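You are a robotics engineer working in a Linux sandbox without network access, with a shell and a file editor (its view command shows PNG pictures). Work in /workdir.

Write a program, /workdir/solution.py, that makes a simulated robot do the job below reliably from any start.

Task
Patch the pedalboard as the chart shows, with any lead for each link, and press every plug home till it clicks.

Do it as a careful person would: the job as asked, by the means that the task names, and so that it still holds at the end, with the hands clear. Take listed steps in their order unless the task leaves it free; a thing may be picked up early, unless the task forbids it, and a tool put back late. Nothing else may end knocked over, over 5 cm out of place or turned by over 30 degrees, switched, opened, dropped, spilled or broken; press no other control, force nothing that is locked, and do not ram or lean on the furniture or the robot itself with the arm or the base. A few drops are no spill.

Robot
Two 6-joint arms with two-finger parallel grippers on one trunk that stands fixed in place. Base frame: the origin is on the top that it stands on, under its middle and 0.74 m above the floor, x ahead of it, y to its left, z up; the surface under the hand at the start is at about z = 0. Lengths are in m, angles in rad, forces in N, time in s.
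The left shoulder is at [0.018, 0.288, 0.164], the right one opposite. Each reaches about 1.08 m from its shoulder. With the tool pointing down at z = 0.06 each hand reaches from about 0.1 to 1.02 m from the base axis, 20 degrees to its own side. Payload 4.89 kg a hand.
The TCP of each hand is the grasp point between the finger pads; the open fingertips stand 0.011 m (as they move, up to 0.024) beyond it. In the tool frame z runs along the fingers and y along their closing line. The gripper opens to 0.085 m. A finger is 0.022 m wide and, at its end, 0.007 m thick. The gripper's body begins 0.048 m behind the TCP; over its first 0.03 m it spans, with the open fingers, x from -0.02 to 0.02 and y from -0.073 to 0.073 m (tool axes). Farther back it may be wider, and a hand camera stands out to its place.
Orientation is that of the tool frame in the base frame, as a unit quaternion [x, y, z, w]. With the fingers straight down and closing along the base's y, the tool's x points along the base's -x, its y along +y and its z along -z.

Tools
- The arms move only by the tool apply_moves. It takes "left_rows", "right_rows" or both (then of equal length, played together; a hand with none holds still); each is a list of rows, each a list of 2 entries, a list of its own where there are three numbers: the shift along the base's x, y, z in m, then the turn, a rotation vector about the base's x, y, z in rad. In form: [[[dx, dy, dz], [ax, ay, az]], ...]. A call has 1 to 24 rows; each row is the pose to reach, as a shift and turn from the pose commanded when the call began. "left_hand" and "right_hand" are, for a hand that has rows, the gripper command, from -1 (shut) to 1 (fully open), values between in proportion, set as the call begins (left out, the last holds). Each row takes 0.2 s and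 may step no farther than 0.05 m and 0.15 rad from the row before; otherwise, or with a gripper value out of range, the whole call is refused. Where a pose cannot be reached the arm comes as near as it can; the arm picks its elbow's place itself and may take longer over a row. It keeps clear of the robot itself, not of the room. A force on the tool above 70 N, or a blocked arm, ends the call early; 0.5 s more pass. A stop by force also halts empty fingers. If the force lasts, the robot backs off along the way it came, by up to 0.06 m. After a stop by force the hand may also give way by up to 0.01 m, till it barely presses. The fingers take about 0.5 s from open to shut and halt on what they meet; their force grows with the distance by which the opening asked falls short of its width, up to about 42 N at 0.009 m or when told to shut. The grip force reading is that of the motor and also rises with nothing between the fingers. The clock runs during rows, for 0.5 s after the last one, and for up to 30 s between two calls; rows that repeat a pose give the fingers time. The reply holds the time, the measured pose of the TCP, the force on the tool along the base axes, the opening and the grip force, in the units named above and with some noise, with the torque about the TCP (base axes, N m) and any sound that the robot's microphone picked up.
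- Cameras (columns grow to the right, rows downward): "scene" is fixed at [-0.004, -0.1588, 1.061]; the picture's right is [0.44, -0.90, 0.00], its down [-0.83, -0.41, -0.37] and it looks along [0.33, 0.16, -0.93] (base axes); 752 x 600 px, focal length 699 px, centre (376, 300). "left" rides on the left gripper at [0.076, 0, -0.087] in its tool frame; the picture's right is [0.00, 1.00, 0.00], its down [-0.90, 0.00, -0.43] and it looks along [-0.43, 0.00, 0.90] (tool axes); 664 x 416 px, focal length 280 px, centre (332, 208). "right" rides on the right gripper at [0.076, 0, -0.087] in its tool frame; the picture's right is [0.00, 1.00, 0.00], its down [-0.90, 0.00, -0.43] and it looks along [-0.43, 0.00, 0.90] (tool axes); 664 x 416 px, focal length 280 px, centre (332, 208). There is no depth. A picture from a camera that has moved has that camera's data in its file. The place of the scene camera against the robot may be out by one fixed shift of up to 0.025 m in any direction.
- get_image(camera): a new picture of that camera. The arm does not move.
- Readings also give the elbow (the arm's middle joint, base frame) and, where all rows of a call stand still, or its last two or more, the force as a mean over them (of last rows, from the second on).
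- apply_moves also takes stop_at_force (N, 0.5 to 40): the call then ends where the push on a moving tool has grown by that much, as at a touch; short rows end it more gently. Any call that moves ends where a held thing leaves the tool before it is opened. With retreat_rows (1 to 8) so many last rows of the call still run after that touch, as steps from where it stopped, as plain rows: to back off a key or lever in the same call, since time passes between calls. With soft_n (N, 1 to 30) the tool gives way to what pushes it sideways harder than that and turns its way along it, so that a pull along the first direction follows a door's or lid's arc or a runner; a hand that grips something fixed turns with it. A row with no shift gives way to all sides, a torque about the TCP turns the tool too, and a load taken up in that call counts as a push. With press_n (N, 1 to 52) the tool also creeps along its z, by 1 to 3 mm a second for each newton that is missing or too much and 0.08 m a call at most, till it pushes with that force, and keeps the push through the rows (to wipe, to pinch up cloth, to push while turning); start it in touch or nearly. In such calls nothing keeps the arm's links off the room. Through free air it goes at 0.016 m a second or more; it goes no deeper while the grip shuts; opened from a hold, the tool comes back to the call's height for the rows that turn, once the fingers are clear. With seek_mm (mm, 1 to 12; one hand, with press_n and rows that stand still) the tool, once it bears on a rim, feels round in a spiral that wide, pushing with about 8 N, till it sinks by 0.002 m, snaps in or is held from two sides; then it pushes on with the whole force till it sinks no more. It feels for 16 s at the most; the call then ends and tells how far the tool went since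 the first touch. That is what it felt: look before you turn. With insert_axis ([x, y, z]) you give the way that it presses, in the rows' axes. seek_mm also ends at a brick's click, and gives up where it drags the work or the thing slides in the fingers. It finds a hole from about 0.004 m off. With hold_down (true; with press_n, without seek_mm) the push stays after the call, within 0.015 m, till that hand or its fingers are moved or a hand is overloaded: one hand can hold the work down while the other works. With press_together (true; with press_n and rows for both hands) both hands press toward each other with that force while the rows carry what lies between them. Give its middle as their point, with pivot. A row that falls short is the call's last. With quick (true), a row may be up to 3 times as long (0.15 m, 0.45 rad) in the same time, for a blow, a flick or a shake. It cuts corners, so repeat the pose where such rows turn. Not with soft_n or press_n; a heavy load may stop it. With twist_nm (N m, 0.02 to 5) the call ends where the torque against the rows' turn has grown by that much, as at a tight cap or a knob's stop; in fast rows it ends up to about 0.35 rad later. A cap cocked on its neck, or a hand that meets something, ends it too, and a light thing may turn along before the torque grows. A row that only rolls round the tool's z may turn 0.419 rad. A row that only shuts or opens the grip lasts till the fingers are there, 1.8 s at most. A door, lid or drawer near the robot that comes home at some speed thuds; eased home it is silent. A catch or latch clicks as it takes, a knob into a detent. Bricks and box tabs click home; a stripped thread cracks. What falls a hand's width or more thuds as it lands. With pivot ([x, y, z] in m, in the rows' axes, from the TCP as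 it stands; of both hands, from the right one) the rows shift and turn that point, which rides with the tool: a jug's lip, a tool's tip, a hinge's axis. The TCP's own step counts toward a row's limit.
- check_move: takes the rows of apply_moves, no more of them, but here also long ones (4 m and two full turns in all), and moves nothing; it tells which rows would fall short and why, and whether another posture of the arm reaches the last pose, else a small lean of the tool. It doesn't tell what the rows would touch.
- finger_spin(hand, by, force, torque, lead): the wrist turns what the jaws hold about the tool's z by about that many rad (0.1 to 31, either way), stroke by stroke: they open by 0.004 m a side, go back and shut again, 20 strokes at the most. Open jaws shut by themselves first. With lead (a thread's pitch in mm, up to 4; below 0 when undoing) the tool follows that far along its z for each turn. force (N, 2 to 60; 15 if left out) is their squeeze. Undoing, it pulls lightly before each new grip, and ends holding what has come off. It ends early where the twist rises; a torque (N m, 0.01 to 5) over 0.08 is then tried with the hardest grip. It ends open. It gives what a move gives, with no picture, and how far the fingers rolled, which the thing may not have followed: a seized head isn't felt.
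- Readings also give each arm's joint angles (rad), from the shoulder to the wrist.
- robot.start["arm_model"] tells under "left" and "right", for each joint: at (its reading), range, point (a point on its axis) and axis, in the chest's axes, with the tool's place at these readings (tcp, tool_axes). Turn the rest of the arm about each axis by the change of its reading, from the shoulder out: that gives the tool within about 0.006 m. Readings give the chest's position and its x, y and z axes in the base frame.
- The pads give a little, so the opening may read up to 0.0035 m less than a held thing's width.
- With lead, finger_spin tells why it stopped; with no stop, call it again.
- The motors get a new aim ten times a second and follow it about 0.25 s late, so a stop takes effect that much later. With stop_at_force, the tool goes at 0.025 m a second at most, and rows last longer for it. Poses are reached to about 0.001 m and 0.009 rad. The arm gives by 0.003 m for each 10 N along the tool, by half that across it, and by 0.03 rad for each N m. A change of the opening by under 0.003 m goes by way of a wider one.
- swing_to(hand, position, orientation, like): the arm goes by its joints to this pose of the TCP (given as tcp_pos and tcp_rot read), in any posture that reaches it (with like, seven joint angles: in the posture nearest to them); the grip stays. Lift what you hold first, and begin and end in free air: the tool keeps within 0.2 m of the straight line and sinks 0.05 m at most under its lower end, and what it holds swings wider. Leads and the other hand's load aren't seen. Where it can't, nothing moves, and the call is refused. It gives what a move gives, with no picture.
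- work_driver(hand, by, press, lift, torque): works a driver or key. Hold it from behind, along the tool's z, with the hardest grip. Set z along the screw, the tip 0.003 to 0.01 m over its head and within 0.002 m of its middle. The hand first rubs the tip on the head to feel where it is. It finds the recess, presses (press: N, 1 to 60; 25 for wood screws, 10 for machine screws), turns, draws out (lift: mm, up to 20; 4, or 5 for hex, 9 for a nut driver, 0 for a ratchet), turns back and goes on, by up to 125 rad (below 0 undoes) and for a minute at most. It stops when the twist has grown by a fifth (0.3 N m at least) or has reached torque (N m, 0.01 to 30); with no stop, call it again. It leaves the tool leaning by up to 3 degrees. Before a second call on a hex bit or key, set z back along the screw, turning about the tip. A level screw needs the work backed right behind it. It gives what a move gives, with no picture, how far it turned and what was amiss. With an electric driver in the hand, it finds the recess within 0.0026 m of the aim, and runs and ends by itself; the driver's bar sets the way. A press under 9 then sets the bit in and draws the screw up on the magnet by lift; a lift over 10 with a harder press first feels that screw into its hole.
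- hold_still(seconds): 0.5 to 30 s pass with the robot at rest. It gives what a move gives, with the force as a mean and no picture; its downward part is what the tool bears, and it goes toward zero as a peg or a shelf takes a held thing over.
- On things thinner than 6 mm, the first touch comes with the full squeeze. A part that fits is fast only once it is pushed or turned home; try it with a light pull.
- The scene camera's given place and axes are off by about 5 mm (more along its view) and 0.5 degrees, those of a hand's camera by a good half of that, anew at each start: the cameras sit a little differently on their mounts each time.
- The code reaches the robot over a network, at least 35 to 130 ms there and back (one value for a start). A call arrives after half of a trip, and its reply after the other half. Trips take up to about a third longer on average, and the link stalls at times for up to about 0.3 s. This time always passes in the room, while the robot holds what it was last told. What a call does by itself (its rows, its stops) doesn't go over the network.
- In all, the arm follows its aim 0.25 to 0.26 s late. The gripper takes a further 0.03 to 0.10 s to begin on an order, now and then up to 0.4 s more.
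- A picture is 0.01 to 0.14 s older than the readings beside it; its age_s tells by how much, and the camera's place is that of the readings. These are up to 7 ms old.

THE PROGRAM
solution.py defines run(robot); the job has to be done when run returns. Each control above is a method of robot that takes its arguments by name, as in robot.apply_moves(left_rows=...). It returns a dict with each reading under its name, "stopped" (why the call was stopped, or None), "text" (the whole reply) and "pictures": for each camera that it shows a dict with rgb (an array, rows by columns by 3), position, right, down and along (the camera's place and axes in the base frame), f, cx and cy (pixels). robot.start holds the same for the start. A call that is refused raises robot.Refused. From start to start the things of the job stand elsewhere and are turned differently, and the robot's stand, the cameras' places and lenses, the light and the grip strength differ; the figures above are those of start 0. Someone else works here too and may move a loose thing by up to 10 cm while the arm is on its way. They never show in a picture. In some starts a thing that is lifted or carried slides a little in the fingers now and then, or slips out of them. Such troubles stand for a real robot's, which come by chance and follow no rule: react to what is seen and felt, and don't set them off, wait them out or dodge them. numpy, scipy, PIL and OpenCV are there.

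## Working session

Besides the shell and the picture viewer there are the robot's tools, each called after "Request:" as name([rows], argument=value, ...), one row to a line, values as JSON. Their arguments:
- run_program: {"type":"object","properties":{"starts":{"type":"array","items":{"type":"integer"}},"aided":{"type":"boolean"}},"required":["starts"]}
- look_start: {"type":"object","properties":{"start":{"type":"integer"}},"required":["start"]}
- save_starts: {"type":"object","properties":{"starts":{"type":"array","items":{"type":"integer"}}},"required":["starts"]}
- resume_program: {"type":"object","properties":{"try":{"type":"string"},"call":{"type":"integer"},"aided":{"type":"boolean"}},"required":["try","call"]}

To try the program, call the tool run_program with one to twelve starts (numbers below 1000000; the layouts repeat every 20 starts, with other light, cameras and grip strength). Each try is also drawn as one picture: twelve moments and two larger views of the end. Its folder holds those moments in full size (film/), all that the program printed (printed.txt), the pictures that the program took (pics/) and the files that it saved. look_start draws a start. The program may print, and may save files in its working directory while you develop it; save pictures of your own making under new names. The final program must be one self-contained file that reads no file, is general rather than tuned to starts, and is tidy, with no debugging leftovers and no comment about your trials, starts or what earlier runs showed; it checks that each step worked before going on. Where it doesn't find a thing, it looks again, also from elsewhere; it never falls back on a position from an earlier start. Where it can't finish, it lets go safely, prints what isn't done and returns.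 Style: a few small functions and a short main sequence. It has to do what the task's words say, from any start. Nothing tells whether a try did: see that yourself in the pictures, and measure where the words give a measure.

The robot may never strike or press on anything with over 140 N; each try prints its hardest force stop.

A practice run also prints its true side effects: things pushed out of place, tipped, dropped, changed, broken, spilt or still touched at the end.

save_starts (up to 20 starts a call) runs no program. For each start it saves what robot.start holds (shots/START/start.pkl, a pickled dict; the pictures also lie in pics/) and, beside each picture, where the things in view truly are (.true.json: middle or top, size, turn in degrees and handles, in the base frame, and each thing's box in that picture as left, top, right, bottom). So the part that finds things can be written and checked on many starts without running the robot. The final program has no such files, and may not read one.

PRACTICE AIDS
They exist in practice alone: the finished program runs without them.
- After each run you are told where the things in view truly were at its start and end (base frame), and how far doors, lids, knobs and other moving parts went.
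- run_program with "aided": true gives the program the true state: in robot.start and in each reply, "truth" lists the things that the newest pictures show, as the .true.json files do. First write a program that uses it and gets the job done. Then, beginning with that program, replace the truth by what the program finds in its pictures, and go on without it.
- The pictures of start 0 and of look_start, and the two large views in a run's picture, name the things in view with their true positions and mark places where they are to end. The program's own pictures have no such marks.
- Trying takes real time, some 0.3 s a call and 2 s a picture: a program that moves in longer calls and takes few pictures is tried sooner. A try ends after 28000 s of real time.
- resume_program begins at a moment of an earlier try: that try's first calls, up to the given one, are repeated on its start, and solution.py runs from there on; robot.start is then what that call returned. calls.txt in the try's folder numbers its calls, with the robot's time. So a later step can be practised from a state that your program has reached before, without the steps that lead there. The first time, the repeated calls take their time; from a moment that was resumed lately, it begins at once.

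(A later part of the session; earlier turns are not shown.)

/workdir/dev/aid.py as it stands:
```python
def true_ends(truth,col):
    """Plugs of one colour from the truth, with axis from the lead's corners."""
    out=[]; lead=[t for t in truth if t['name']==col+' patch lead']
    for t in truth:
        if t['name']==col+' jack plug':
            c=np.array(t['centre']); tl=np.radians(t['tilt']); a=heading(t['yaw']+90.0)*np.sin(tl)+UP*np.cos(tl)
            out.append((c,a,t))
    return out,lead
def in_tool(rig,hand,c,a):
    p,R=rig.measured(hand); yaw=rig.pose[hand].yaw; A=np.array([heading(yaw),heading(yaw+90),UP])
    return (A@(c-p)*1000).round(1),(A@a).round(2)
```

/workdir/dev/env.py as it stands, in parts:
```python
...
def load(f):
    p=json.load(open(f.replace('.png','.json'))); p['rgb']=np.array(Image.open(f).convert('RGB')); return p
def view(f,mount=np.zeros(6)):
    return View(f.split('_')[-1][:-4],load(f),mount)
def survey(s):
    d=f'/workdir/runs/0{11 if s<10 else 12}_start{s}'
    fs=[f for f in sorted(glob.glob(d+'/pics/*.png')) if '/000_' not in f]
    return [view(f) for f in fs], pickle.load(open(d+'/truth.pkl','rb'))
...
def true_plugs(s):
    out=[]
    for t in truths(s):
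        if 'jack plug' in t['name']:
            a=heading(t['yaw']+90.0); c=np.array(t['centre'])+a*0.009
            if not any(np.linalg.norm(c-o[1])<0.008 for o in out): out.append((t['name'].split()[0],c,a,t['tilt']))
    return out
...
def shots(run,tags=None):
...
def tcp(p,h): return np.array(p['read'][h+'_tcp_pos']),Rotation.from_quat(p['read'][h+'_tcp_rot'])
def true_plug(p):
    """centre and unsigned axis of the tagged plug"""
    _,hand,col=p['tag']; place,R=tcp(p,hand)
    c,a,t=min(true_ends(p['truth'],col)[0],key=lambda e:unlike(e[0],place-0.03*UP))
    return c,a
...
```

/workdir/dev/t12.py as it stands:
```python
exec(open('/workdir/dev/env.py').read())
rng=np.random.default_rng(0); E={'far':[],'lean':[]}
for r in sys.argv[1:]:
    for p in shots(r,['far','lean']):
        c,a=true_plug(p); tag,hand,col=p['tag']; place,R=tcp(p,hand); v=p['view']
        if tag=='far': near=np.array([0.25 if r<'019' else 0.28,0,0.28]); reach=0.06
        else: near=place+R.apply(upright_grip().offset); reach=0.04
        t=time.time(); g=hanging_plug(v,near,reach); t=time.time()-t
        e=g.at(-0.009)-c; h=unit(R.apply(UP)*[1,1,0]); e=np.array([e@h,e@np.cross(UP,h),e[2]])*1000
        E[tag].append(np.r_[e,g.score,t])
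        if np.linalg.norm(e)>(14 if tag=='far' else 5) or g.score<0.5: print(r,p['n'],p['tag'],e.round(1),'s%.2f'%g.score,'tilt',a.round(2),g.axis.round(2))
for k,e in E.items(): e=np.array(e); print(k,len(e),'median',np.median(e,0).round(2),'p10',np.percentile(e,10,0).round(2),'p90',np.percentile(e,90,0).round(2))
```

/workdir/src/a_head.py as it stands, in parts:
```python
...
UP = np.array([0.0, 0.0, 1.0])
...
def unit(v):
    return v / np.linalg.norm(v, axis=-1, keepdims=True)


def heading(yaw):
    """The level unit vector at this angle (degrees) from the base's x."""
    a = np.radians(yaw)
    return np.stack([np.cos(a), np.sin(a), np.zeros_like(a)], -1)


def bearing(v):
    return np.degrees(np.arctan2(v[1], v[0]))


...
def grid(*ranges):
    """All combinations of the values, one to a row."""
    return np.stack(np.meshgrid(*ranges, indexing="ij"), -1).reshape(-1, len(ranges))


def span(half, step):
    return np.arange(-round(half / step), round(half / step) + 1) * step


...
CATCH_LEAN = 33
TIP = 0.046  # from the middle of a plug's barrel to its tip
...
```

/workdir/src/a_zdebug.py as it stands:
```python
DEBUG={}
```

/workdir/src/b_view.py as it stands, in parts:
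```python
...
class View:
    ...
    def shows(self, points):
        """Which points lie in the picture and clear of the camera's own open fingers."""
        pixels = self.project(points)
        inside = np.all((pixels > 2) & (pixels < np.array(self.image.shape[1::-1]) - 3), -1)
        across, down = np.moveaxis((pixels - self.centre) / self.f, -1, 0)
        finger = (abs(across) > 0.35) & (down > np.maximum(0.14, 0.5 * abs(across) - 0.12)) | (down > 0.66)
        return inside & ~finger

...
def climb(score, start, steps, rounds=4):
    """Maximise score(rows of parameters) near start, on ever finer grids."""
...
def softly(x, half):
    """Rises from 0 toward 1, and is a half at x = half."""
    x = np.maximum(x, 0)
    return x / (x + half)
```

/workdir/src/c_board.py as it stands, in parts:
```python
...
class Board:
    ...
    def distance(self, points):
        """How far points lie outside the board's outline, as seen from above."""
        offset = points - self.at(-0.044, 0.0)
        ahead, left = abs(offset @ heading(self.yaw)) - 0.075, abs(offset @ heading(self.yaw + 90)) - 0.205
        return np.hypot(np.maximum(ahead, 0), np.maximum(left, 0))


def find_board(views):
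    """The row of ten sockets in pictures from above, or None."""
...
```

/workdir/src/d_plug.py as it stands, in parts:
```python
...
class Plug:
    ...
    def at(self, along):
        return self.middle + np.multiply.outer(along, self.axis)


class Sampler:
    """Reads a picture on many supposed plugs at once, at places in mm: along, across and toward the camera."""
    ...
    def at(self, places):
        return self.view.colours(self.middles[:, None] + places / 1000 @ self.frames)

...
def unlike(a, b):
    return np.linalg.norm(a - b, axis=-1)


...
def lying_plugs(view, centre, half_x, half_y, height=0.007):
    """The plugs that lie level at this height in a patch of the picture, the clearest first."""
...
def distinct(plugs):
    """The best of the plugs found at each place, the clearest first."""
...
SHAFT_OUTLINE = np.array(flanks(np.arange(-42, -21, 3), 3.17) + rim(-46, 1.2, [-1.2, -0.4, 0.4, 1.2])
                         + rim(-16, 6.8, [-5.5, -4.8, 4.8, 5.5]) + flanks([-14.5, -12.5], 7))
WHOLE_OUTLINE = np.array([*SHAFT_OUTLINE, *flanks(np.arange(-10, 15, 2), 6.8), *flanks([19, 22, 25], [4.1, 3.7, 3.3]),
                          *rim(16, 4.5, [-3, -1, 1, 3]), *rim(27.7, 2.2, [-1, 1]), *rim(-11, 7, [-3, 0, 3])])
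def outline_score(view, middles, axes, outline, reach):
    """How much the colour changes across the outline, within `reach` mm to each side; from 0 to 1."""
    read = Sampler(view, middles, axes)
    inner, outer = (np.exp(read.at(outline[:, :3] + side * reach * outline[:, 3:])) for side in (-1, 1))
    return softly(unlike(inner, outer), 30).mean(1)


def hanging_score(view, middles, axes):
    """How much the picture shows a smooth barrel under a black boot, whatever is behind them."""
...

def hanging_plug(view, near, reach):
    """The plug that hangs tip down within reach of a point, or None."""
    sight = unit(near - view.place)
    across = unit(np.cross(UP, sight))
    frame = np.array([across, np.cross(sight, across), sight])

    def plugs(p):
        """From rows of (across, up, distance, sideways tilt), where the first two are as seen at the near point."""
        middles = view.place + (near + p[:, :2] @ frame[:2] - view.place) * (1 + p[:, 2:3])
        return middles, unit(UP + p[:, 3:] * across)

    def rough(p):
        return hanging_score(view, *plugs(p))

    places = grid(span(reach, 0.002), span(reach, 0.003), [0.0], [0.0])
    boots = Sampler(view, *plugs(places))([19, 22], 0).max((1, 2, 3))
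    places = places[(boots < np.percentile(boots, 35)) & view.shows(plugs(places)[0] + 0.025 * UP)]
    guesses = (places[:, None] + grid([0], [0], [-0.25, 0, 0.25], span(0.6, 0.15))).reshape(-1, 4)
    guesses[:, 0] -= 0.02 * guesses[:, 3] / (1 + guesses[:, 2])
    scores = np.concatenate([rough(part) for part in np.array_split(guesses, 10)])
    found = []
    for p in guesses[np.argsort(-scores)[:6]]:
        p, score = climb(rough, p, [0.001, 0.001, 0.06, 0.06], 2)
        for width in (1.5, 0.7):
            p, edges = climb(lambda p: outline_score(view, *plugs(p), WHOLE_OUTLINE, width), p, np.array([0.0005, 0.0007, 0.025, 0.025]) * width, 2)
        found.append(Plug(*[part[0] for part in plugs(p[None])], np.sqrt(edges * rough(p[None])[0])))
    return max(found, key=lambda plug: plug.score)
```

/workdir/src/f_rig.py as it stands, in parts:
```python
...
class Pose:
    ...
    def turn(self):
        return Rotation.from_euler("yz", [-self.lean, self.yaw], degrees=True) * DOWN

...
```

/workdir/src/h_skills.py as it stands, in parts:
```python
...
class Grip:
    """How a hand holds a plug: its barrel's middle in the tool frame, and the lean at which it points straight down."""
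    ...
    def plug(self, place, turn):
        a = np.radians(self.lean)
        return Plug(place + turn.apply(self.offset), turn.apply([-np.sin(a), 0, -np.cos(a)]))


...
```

```bash
cd /workdir && python - <<'E'
s=open('src/d_plug.py').read()
a=s.index('def hanging_plug')
s=s[:a]+'''def hanging_plug(view, near, reach):
    """The plug that hangs tip down within reach of a point, or None."""
    sight = unit(near - view.place)
    across = unit(np.cross(UP, sight))
    level = np.array([across, np.cross(across, UP)])
    frame = np.array([across, np.cross(sight, across)])

    def plugs(p):
        """From rows of: across and up as seen at the near point, extra distance as a share, and two tilts."""
        middles = view.place + (near + p[:, :2] @ frame - view.place) * (1 + p[:, 2:3])
        return middles, unit(UP + p[:, 3:] @ level[:p.shape[1] - 3])

    def rough(p):
        return hanging_score(view, *plugs(p))

    def fine(p, width):
        return outline_score(view, *plugs(p), WHOLE_OUTLINE, width) - 0.1 * p[:, 4] ** 2

    places = grid(span(reach, 0.002), span(reach, 0.003), [0.0], [0.0])
    boots = Sampler(view, *plugs(places))([19, 22], 0).max((1, 2, 3))
    places = places[(boots < np.percentile(boots, 35)) & view.shows(plugs(places)[0] + 0.025 * UP)]
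    guesses = (places[:, None] + grid([0], [0], [-0.25, 0, 0.25], span(0.6, 0.15))).reshape(-1, 4)
    guesses[:, 0] -= 0.02 * guesses[:, 3] / (1 + guesses[:, 2])
    scores = np.concatenate([rough(part) for part in np.array_split(guesses, 10)])
    found = []
    for p in guesses[np.argsort(-scores)[:6]]:
        p = np.r_[climb(rough, p, [0.001, 0.001, 0.06, 0.06], 2)[0], 0]
        for width in (1.5, 0.7):
            p, edges = climb(lambda p: fine(p, width), p, np.array([0.0005, 0.0007, 0.025, 0.025, 0.08]) * width, 2)
        if abs(p[2]) < 0.45:
            found.append(Plug(*[part[0] for part in plugs(p[None])], np.sqrt(max(edges, 0) * rough(p[None])[0])))
    return max([plug for plug in found if plug.score > MINS], key=lambda plug: plug.score, default=None)


MINS = 0
'''
open('src/d_plug.py','w').write(s)
E
cat >> dev/t12.py <<'E'
N=[]
for p in shots(sys.argv[1],['hover','over','home'])+shots(sys.argv[-1],['hover','over']):
    place,R=tcp(p,p['cam'])
    g=hanging_plug(p['view'],place+R.apply([-0.03,0.07,0.06]),0.04); N.append(0 if g is None else g.score)
print('neg',np.sort(N)[::-1][:10].round(2))
E
sed -i "s/        e=g.at/        if g is None: print('none',r,p['n']); continue\n        e=g.at/" dev/t12.py
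export OMP_NUM_THREADS=1 OPENBLAS_NUM_THREADS=1; python dev/t12.py 019_start8 019_start2;python dev/t12.py 018_start8 018_start0
```

```text
far 16 median [ 1.18 -0.03 -1.06  0.67  0.65] p10 [-2.28 -2.14 -2.25  0.62  0.59] p90 [ 4.74  2.73 -0.01  0.71  0.79]
lean 15 median [ 0.46  0.27 -1.26  0.69  0.54] p10 [-0.85 -1.2  -1.68  0.67  0.5 ] p90 [ 2.26  1.12 -0.29  0.74  0.63]
neg [0.51 0.46 0.3  0.29 0.29 0.27 0.26 0.25 0.24 0.24]
018_start8 190 ('far', 'left', 'purple') [12.4  3.3 -6.4] s0.71 tilt [-0.04 -0.08  1.  ] [-0.02 -0.08  1.  ]
018_start8 195 ('lean', 'left', 'purple') [ 6.  -0.6 -2.5] s0.71 tilt [-0.01 -0.03  1.  ] [0.01 0.   1.  ]
018_start8 282 ('lean', 'left', 'red') [ 4.8 -0.4 -2.7] s0.73 tilt [-0.1  -0.24  0.97] [0.12 0.2  0.97]
018_start8 343 ('lean', 'left', 'pink') [ 4.4 -1.  -2.8] s0.72 tilt [-0.02 -0.05  1.  ] [0.01 0.03 1.  ]
018_start8 355 ('lean', 'right', 'pink') [ 4.9 -0.7 -3.7] s0.58 tilt [-0.14  0.59  0.8 ] [-0.   -0.57  0.82]
018_start0 57 ('far', 'right', 'grey') [ 38.1   0.7 -17.8] s0.53 tilt [-0.18  0.5   0.85] [ 0.11 -0.26  0.96]
018_start0 62 ('lean', 'right', 'grey') [ 4.5 -1.1 -9.4] s0.51 tilt [-0.1   0.52  0.85] [-0.04 -0.2   0.98]
018_start0 65 ('lean', 'right', 'grey') [-0.6  0.7 -3.6] s0.30 tilt [-0.12  0.52  0.85] [0.08 0.09 0.99]
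far 24 median [ 4.33 -0.08 -2.05  0.69  0.65] p10 [ 0.49 -1.73 -6.25  0.61  0.58] p90 [12.16  2.99 -1.34  0.74  0.76]
lean 24 median [ 1.67 -0.31 -1.46  0.7   0.51] p10 [-0.45 -0.95 -3.36  0.59  0.46] p90 [ 4.71  0.63 -0.5   0.73  0.58]
neg [0.63 0.63 0.63 0.59 0.49 0.41 0.4  0.34 0.33 0.32]
```

```bash
cd /workdir && python - <<'E'
s=open('src/d_plug.py').read()
s=s.replace("if plug.score > MINS","if plug.score > 0.45").replace("\n\nMINS = 0\n","")
s+='''

def shaft_score(view, middles, axes):
    """How much the picture shows a shaft and the barrel's shoulder, dark against a bright wall."""
    read = Sampler(view, middles, axes)
    shaft = read([-42, -36, -30, -24], [-5.5, 0, 5.5]).mean(-1)
    beside = (shaft[:, :, ::2].min(2) - shaft[:, :, 1]).min(1)
    tip = read([-49, -43], 0).mean(-1)[..., 0]
    shoulder = read([-19.5, -14], [-5.2, 5.2]).mean(-1)
    return softly(beside, 0.1) * softly(tip[:, 0] - tip[:, 1], 0.1) * (0.5 + softly(shoulder[:, 0] - shoulder[:, 1], 0.1).mean(1) / 2)
'''
open('src/d_plug.py','w').write(s)
s=open('src/h_skills.py').read()
s+='''

def fit_grip(sights):
    """How a hand holds its plug, from (picture, the hand's place, its turn), the side view first; or None."""
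    def plugs(p, place, turn):
        """From rows of the tip's place in the tool frame and the grip's lean."""
        lean = np.radians(p[:, 3])
        axes = np.c_[-np.sin(lean), np.zeros(len(p)), -np.cos(lean)]
        return place + turn.apply(p[:, :3] + TIP * axes), turn.apply(axes)

    def edges(p, width):
        return np.array([outline_score(view, *plugs(p, *pose), SHAFT_OUTLINE, width) for view, *pose in sights])

    x, z, lean = grid(span(0.02, 0.0015), 0.018 + span(0.024, 0.0015), CATCH_LEAN + span(40, 4)).T
    guesses = np.c_[x + TIP * np.sin(np.radians(lean)), 0 * x, z + TIP * np.cos(np.radians(lean)), lean]
    scores = shaft_score(sights[0][0], *plugs(guesses, *sights[0][1:]))
    p = guesses[scores.argmax()]
    for width in (2, 1.2, 0.7):
        p, _ = climb(lambda p: edges(p, width).mean(0), p, np.array([0.0004, 0.0004, 0.0004, 1]) * width, 2)
    DEBUG['grip'] = scores.max(), edges(p[None], 0.7).ravel()
    if scores.max() < 0.2 or edges(p[None], 0.7).min() < 0.35:
        return None
    return Grip(plugs(p[None], np.zeros(3), Rotation.identity())[0][0], p[3])
'''
open('src/h_skills.py','w').write(s)
E
cat > dev/t13.py <<'E'
exec(open('/workdir/dev/env.py').read())
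for r in sys.argv[1:]:
    S=shots(r,['side'])
    for i,p in enumerate(S):
        _,hand,col=p['tag']; q=S[i^2]; place,R=tcp(p,hand)
        t=time.time(); g=fit_grip([(p['view'],place,R),(q['view'],*tcp(q,hand))]); t=time.time()-t
        c,a=true_plug(p)
        if g is None: print('none',DEBUG['grip']); continue
        f=g.plug(place,R); h=unit(R.apply(UP)*[1,1,0]); A=np.array([h,np.cross(UP,h),UP])
        print(r,p['n'],hand,(A@(f.at(-0.009)-c)*1000).round(1),(A@f.axis)[:2].round(3),(A@a)[:2].round(3),'%.2f'%DEBUG['grip'][0],DEBUG['grip'][1].round(2),'%.1f'%g.lean,'%.2f'%t)
E
export OMP_NUM_THREADS=1 OPENBLAS_NUM_THREADS=1; python dev/t13.py 019_start8 019_start2
```

```text
019_start8 72 left [ 0.2 -0.5 -1.5] [-0.044 -0.001] [ 0.03  -0.043] 0.72 [0.85 0.84] 30.6 0.14
019_start8 74 left [ 0.2  0.1 -0.6] [-0.05   0.002] [ 0.03  -0.043] 0.73 [0.84 0.83] 30.2 0.12
019_start8 77 right [ 0.3 -0.5 -0.6] [-0.012  0.002] [-0.001  0.017] 0.72 [0.83 0.84] 35.6 0.12
019_start8 79 right [ 0.  -0.1 -0.7] [-0.011 -0.002] [-0.001  0.017] 0.70 [0.82 0.85] 35.6 0.11
019_start8 144 right [-0.1  0.4 -1.7] [-0.006  0.001] [0.015 0.009] 0.71 [0.83 0.85] 32.7 0.12
019_start8 146 right [-0.5  1.  -0.8] [-0.014 -0.001] [0.015 0.009] 0.69 [0.81 0.85] 32.4 0.12
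019_start8 149 left [ 0.1  0.5 -1. ] [-0.039 -0.007] [ 0.026 -0.045] 0.73 [0.82 0.83] 30.6 0.14
019_start8 151 left [ 0.1  0.7 -1.1] [-0.044 -0.005] [ 0.026 -0.045] 0.71 [0.84 0.82] 30.8 0.14
019_start2 66 left [-0.6 -0.6 -1.3] [0.024 0.007] [ 0.01  -0.015] 0.74 [0.8  0.79] 34.5 0.09
019_start2 68 left [-0.6  0.2 -0.9] [0.03  0.002] [ 0.01  -0.015] 0.73 [0.8  0.77] 34.8 0.09
019_start2 71 right [-0.   0.4 -2.2] [ 0.017 -0.002] [0. 0.] 0.70 [0.75 0.79] 38.0 0.09
019_start2 73 right [-0.1  0.2 -1.9] [ 0.009 -0.003] [0. 0.] 0.70 [0.76 0.8 ] 37.9 0.09
019_start2 135 right [-0.   0.3 -0.8] [-0.023  0.002] [0.013 0.032] 0.72 [0.78 0.81] 34.9 0.11
019_start2 137 right [-0.4  0.4 -1.4] [-0.034 -0.001] [0.02  0.049] 0.72 [0.78 0.79] 34.5 0.10
019_start2 140 left [-0.3 -0.3 -1.1] [-0.047  0.002] [-0.001 -0.052] 0.74 [0.77 0.73] 30.3 0.08
019_start2 142 left [-0.2 -1.1 -1.8] [-0.042 -0.002] [-0.002 -0.052] 0.73 [0.79 0.8 ] 31.0 0.09
```

```bash
cd /workdir && cat dev/e1.py && cat >> src/d_plug.py <<'E'


def plugs_in_view(view):
    """The plugs on the table round the middle of a picture taken from above."""
    along = view.axes[2]
    return lying_plugs(view, view.place - along * view.place[2] / along[2], 0.28, 0.36)


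def confirmed(sightings):
    """From the plugs seen in each of several pictures, those on which two pictures agree."""
    plugs = []
    for plug in itertools.chain(*sightings):
        scores = sorted(max([other.score for other in seen if unlike(other.middle, plug.middle) < 0.014 and other.axis @ plug.axis > 0.9], default=0)
                        for seen in sightings)
        if scores[-2] > 0.3 and plug.score == scores[-1]:
            plugs.append(Plug(plug.middle, plug.axis, np.mean(scores[-2:])))
    return distinct(plugs)
E
cat > dev/t14.py <<'E'
exec(open('/workdir/dev/env.py').read())
out={}
for s in map(int,sys.argv[2:]):
    V,_=survey(s); t=time.time(); S=[plugs_in_view(v) for v in V]; t=time.time()-t
    b=find_board(V[2:]); out[s]=[[(p.middle,p.axis,p.score) for p in x] for x in S],(b.middle,b.yaw),t
pickle.dump(out,open(sys.argv[1],'wb'))
E
cat > dev/t15.py <<'E'
exec(open('/workdir/dev/env.py').read())
D={**pickle.load(open('/tmp/a.pkl','rb')),**pickle.load(open('/tmp/b.pkl','rb'))}
for s,(S,b,t) in D.items():
    P=confirmed([[Plug(*p) for p in x] for x in S]); T=true_plugs(s); b=Board(*b); good=[];bad=[]
    for p in P:
        m=[x for x in T if unlike(x[1],p.middle)<0.022 and abs(x[2]@p.axis)>0.9 and p.axis[0]>0]
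        if m: good.append((m[0][0],p.score))
        else: bad.append('%s %.2f y%d b%.3f'%(p.middle[:2].round(2),p.score,bearing(p.axis),b.distance(p.middle)))
    print(s,'t%.1f'%t,len(good),'leads',len({g[0] for g in good}),'min %.2f'%min(g[1] for g in good),bad)
E
export OMP_NUM_THREADS=1 OPENBLAS_NUM_THREADS=1; (python dev/t14.py /tmp/a.pkl $(seq 0 9) & python dev/t14.py /tmp/b.pkl $(seq 10 19); wait); python dev/t15.py
```

```text
def run(robot):
    b = Bot(robot)
    up={h:(np.r_[b.cmd[h][0][:2],0.42],DOWN) for h in b.cmd}
    b.go(**up)
    def both(x,y,z,yaw,lean):
        b.go(left=([x,y,z],tool(-yaw,lean)),right=([x,-y,z],tool(yaw,lean)),step=0.045)
        for h in ('left','right'):
            r=b.pic(h); log.append(r['truth'])
    log=[]
    both(0.42,0.38,0.38,0,-15)
    both(0.33,0.16,0.40,0,10)
    both(0.22,0.16,0.36,0,-20)
    pickle.dump(log,open('truth.pkl','wb'))
0 t3.2 5 leads 3 min 0.49 []
1 t6.5 8 leads 4 min 0.56 ['[0.36 0.28] 0.46 y-108 b0.000', '[0.36 0.27] 0.43 y114 b0.000', '[0.37 0.19] 0.40 y-109 b0.000', '[ 0.4  -0.03] 0.38 y114 b0.005']
2 t4.5 10 leads 5 min 0.53 ['[0.38 0.28] 0.43 y-17 b0.000']
3 t5.2 8 leads 5 min 0.48 ['[0.38 0.19] 0.36 y-119 b0.000', '[0.37 0.1 ] 0.34 y-119 b0.000', '[0.29 0.19] 0.34 y-36 b0.000']
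4 t4.7 9 leads 5 min 0.53 ['[ 0.43 -0.18] 0.35 y73 b0.000', '[0.33 0.1 ] 0.33 y28 b0.000', '[0.4  0.04] 0.32 y73 b0.000']
5 t7.3 9 leads 5 min 0.51 ['[0.32 0.24] 0.41 y-25 b0.000', '[0.4  0.21] 0.40 y109 b0.000', '[0.39 0.13] 0.36 y-112 b0.000', '[0.38 0.12] 0.35 y66 b0.000']
6 t6.4 9 leads 5 min 0.50 ['[ 0.42 -0.07] 0.46 y-122 b0.000', '[ 0.29 -0.13] 0.38 y121 b0.013', '[ 0.35 -0.19] 0.36 y-63 b0.062', '[0.47 0.15] 0.32 y-118 b0.000']
7 t4.4 10 leads 5 min 0.48 ['[ 0.44 -0.09] 0.42 y-104 b0.000']
8 t3.9 10 leads 5 min 0.52 ['[0.43 0.27] 0.37 y-29 b0.000']
9 t4.0 6 leads 3 min 0.45 []
10 t5.0 10 leads 5 min 0.55 ['[0.33 0.29] 0.46 y-26 b0.000', '[0.4  0.26] 0.38 y-114 b0.000', '[0.4  0.17] 0.35 y-115 b0.000', '[0.39 0.26] 0.32 y63 b0.000']
11 t4.1 5 leads 3 min 0.48 []
12 t5.4 8 leads 5 min 0.49 ['[0.35 0.22] 0.40 y-108 b0.000', '[0.35 0.13] 0.38 y-111 b0.000', '[0.35 0.04] 0.32 y77 b0.000']
13 t6.5 7 leads 4 min 0.51 ['[ 0.34 -0.04] 0.42 y114 b0.000', '[0.33 0.18] 0.35 y-111 b0.000', '[ 0.32 -0.13] 0.35 y-47 b0.000', '[0.33 0.18] 0.34 y111 b0.000', '[ 0.31 -0.17] 0.34 y-47 b0.000']
14 t4.3 6 leads 3 min 0.51 []
15 t5.9 9 leads 5 min 0.53 ['[0.46 0.2 ] 0.38 y-129 b0.000', '[0.41 0.28] 0.33 y-37 b0.000', '[-0.03  0.01] 0.30 y178 b0.274']
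16 t5.5 7 leads 4 min 0.49 ['[ 0.35 -0.08] 0.33 y96 b0.000']
17 t5.0 10 leads 5 min 0.59 ['[0.36 0.3 ] 0.43 y-24 b0.000', '[ 0.41 -0.04] 0.39 y-49 b0.000', '[0.42 0.09] 0.38 y-52 b0.000', '[0.45 0.27] 0.35 y107 b0.008']
18 t3.6 8 leads 4 min 0.51 ['[-0.03  0.  ] 0.35 y177 b0.246']
19 t4.4 10 leads 5 min 0.49 ['[0.35 0.28] 0.38 y-98 b0.000', '[0.35 0.27] 0.37 y125 b0.000', '[0.37 0.19] 0.36 y-99 b0.000', '[0.37 0.09] 0.32 y-36 b0.000']
```

```bash
cd /workdir && cat > dev/t15.py <<'E'
exec(open('/workdir/dev/env.py').read())
D={**pickle.load(open('/tmp/a.pkl','rb')),**pickle.load(open('/tmp/b.pkl','rb'))}
for s,(S,b,t) in D.items():
    S=[[Plug(*p) for p in x] for x in S]; C=confirmed(S)
    P=distinct([p for x in S for p in x if p.score>0.36]); T=true_plugs(s); b=Board(*b); good=[];bad=[]
    for p in P:
        m=[x for x in T if unlike(x[1],p.middle)<0.022 and abs(x[2]@p.axis)>0.9 and p.axis[0]>0]
        two=any(unlike(c.middle,p.middle)<0.014 for c in C)
        if m: good.append((m[0][0],p.score,two,p.middle))
        elif b.distance(p.middle)>0.025 and (p.middle-b.middle)@heading(b.yaw)<0.1: bad.append('%s %.2f y%d b%.3f'%(p.middle[:2].round(2),p.score,bearing(p.axis),b.distance(p.middle)))
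    only=[g for g in good if not any(h[2] for h in good if h[0]==g[0])]
    print(s,len(good),'leads',len({g[0] for g in good}),[(g[0],'%.2f'%g[1],g[3][:2].round(2).tolist()) for g in only],'BAD',bad)
E
python dev/t15.py
```

```text
0 10 leads 5 [('grey', '0.53', [0.16, -0.32]), ('grey', '0.51', [0.16, -0.28]), ('red', '0.49', [0.06, 0.23]), ('red', '0.48', [0.05, 0.28])] BAD []
1 10 leads 5 [('red', '0.56', [0.16, 0.32]), ('red', '0.49', [0.14, 0.29])] BAD ['[ 0.13 -0.03] 0.38 y-156 b0.113']
2 10 leads 5 [] BAD []
3 10 leads 5 [] BAD ['[0.53 0.72] 0.42 y-113 b0.512', '[0.51 0.72] 0.36 y-110 b0.507']
4 10 leads 5 [] BAD ['[0.33 0.71] 0.38 y129 b0.533']
5 10 leads 5 [] BAD ['[0.28 0.46] 0.44 y31 b0.200']
6 9 leads 5 [] BAD []
7 10 leads 5 [] BAD ['[ 0.37 -0.44] 0.46 y-142 b0.279']
8 10 leads 5 [] BAD []
9 10 leads 5 [('yellow', '0.50', [0.17, 0.24]), ('yellow', '0.49', [0.16, 0.29]), ('purple', '0.48', [0.12, -0.25]), ('purple', '0.45', [0.12, -0.3])] BAD []
10 10 leads 5 [] BAD []
11 10 leads 5 [('purple', '0.52', [0.12, -0.32]), ('purple', '0.51', [0.13, -0.27]), ('yellow', '0.50', [0.14, 0.22]), ('yellow', '0.47', [0.14, 0.27])] BAD []
12 10 leads 5 [] BAD []
13 10 leads 5 [('yellow', '0.57', [0.16, 0.32]), ('yellow', '0.55', [0.15, 0.28])] BAD []
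14 10 leads 5 [('yellow', '0.57', [0.09, 0.26]), ('pink', '0.56', [0.08, -0.29]), ('yellow', '0.54', [0.12, 0.3]), ('pink', '0.54', [0.11, -0.25])] BAD []
15 10 leads 5 [] BAD []
16 10 leads 5 [('red', '0.53', [0.11, 0.3]), ('red', '0.51', [0.13, 0.26])] BAD ['[0.53 0.67] 0.45 y-114 b0.505', '[-0.02  0.01] 0.38 y177 b0.249']
17 10 leads 5 [] BAD []
18 10 leads 5 [('grey', '0.49', [0.16, -0.26]), ('grey', '0.49', [0.15, -0.3])] BAD ['[-0.03  0.  ] 0.39 y177 b0.246']
19 10 leads 5 [] BAD []
```

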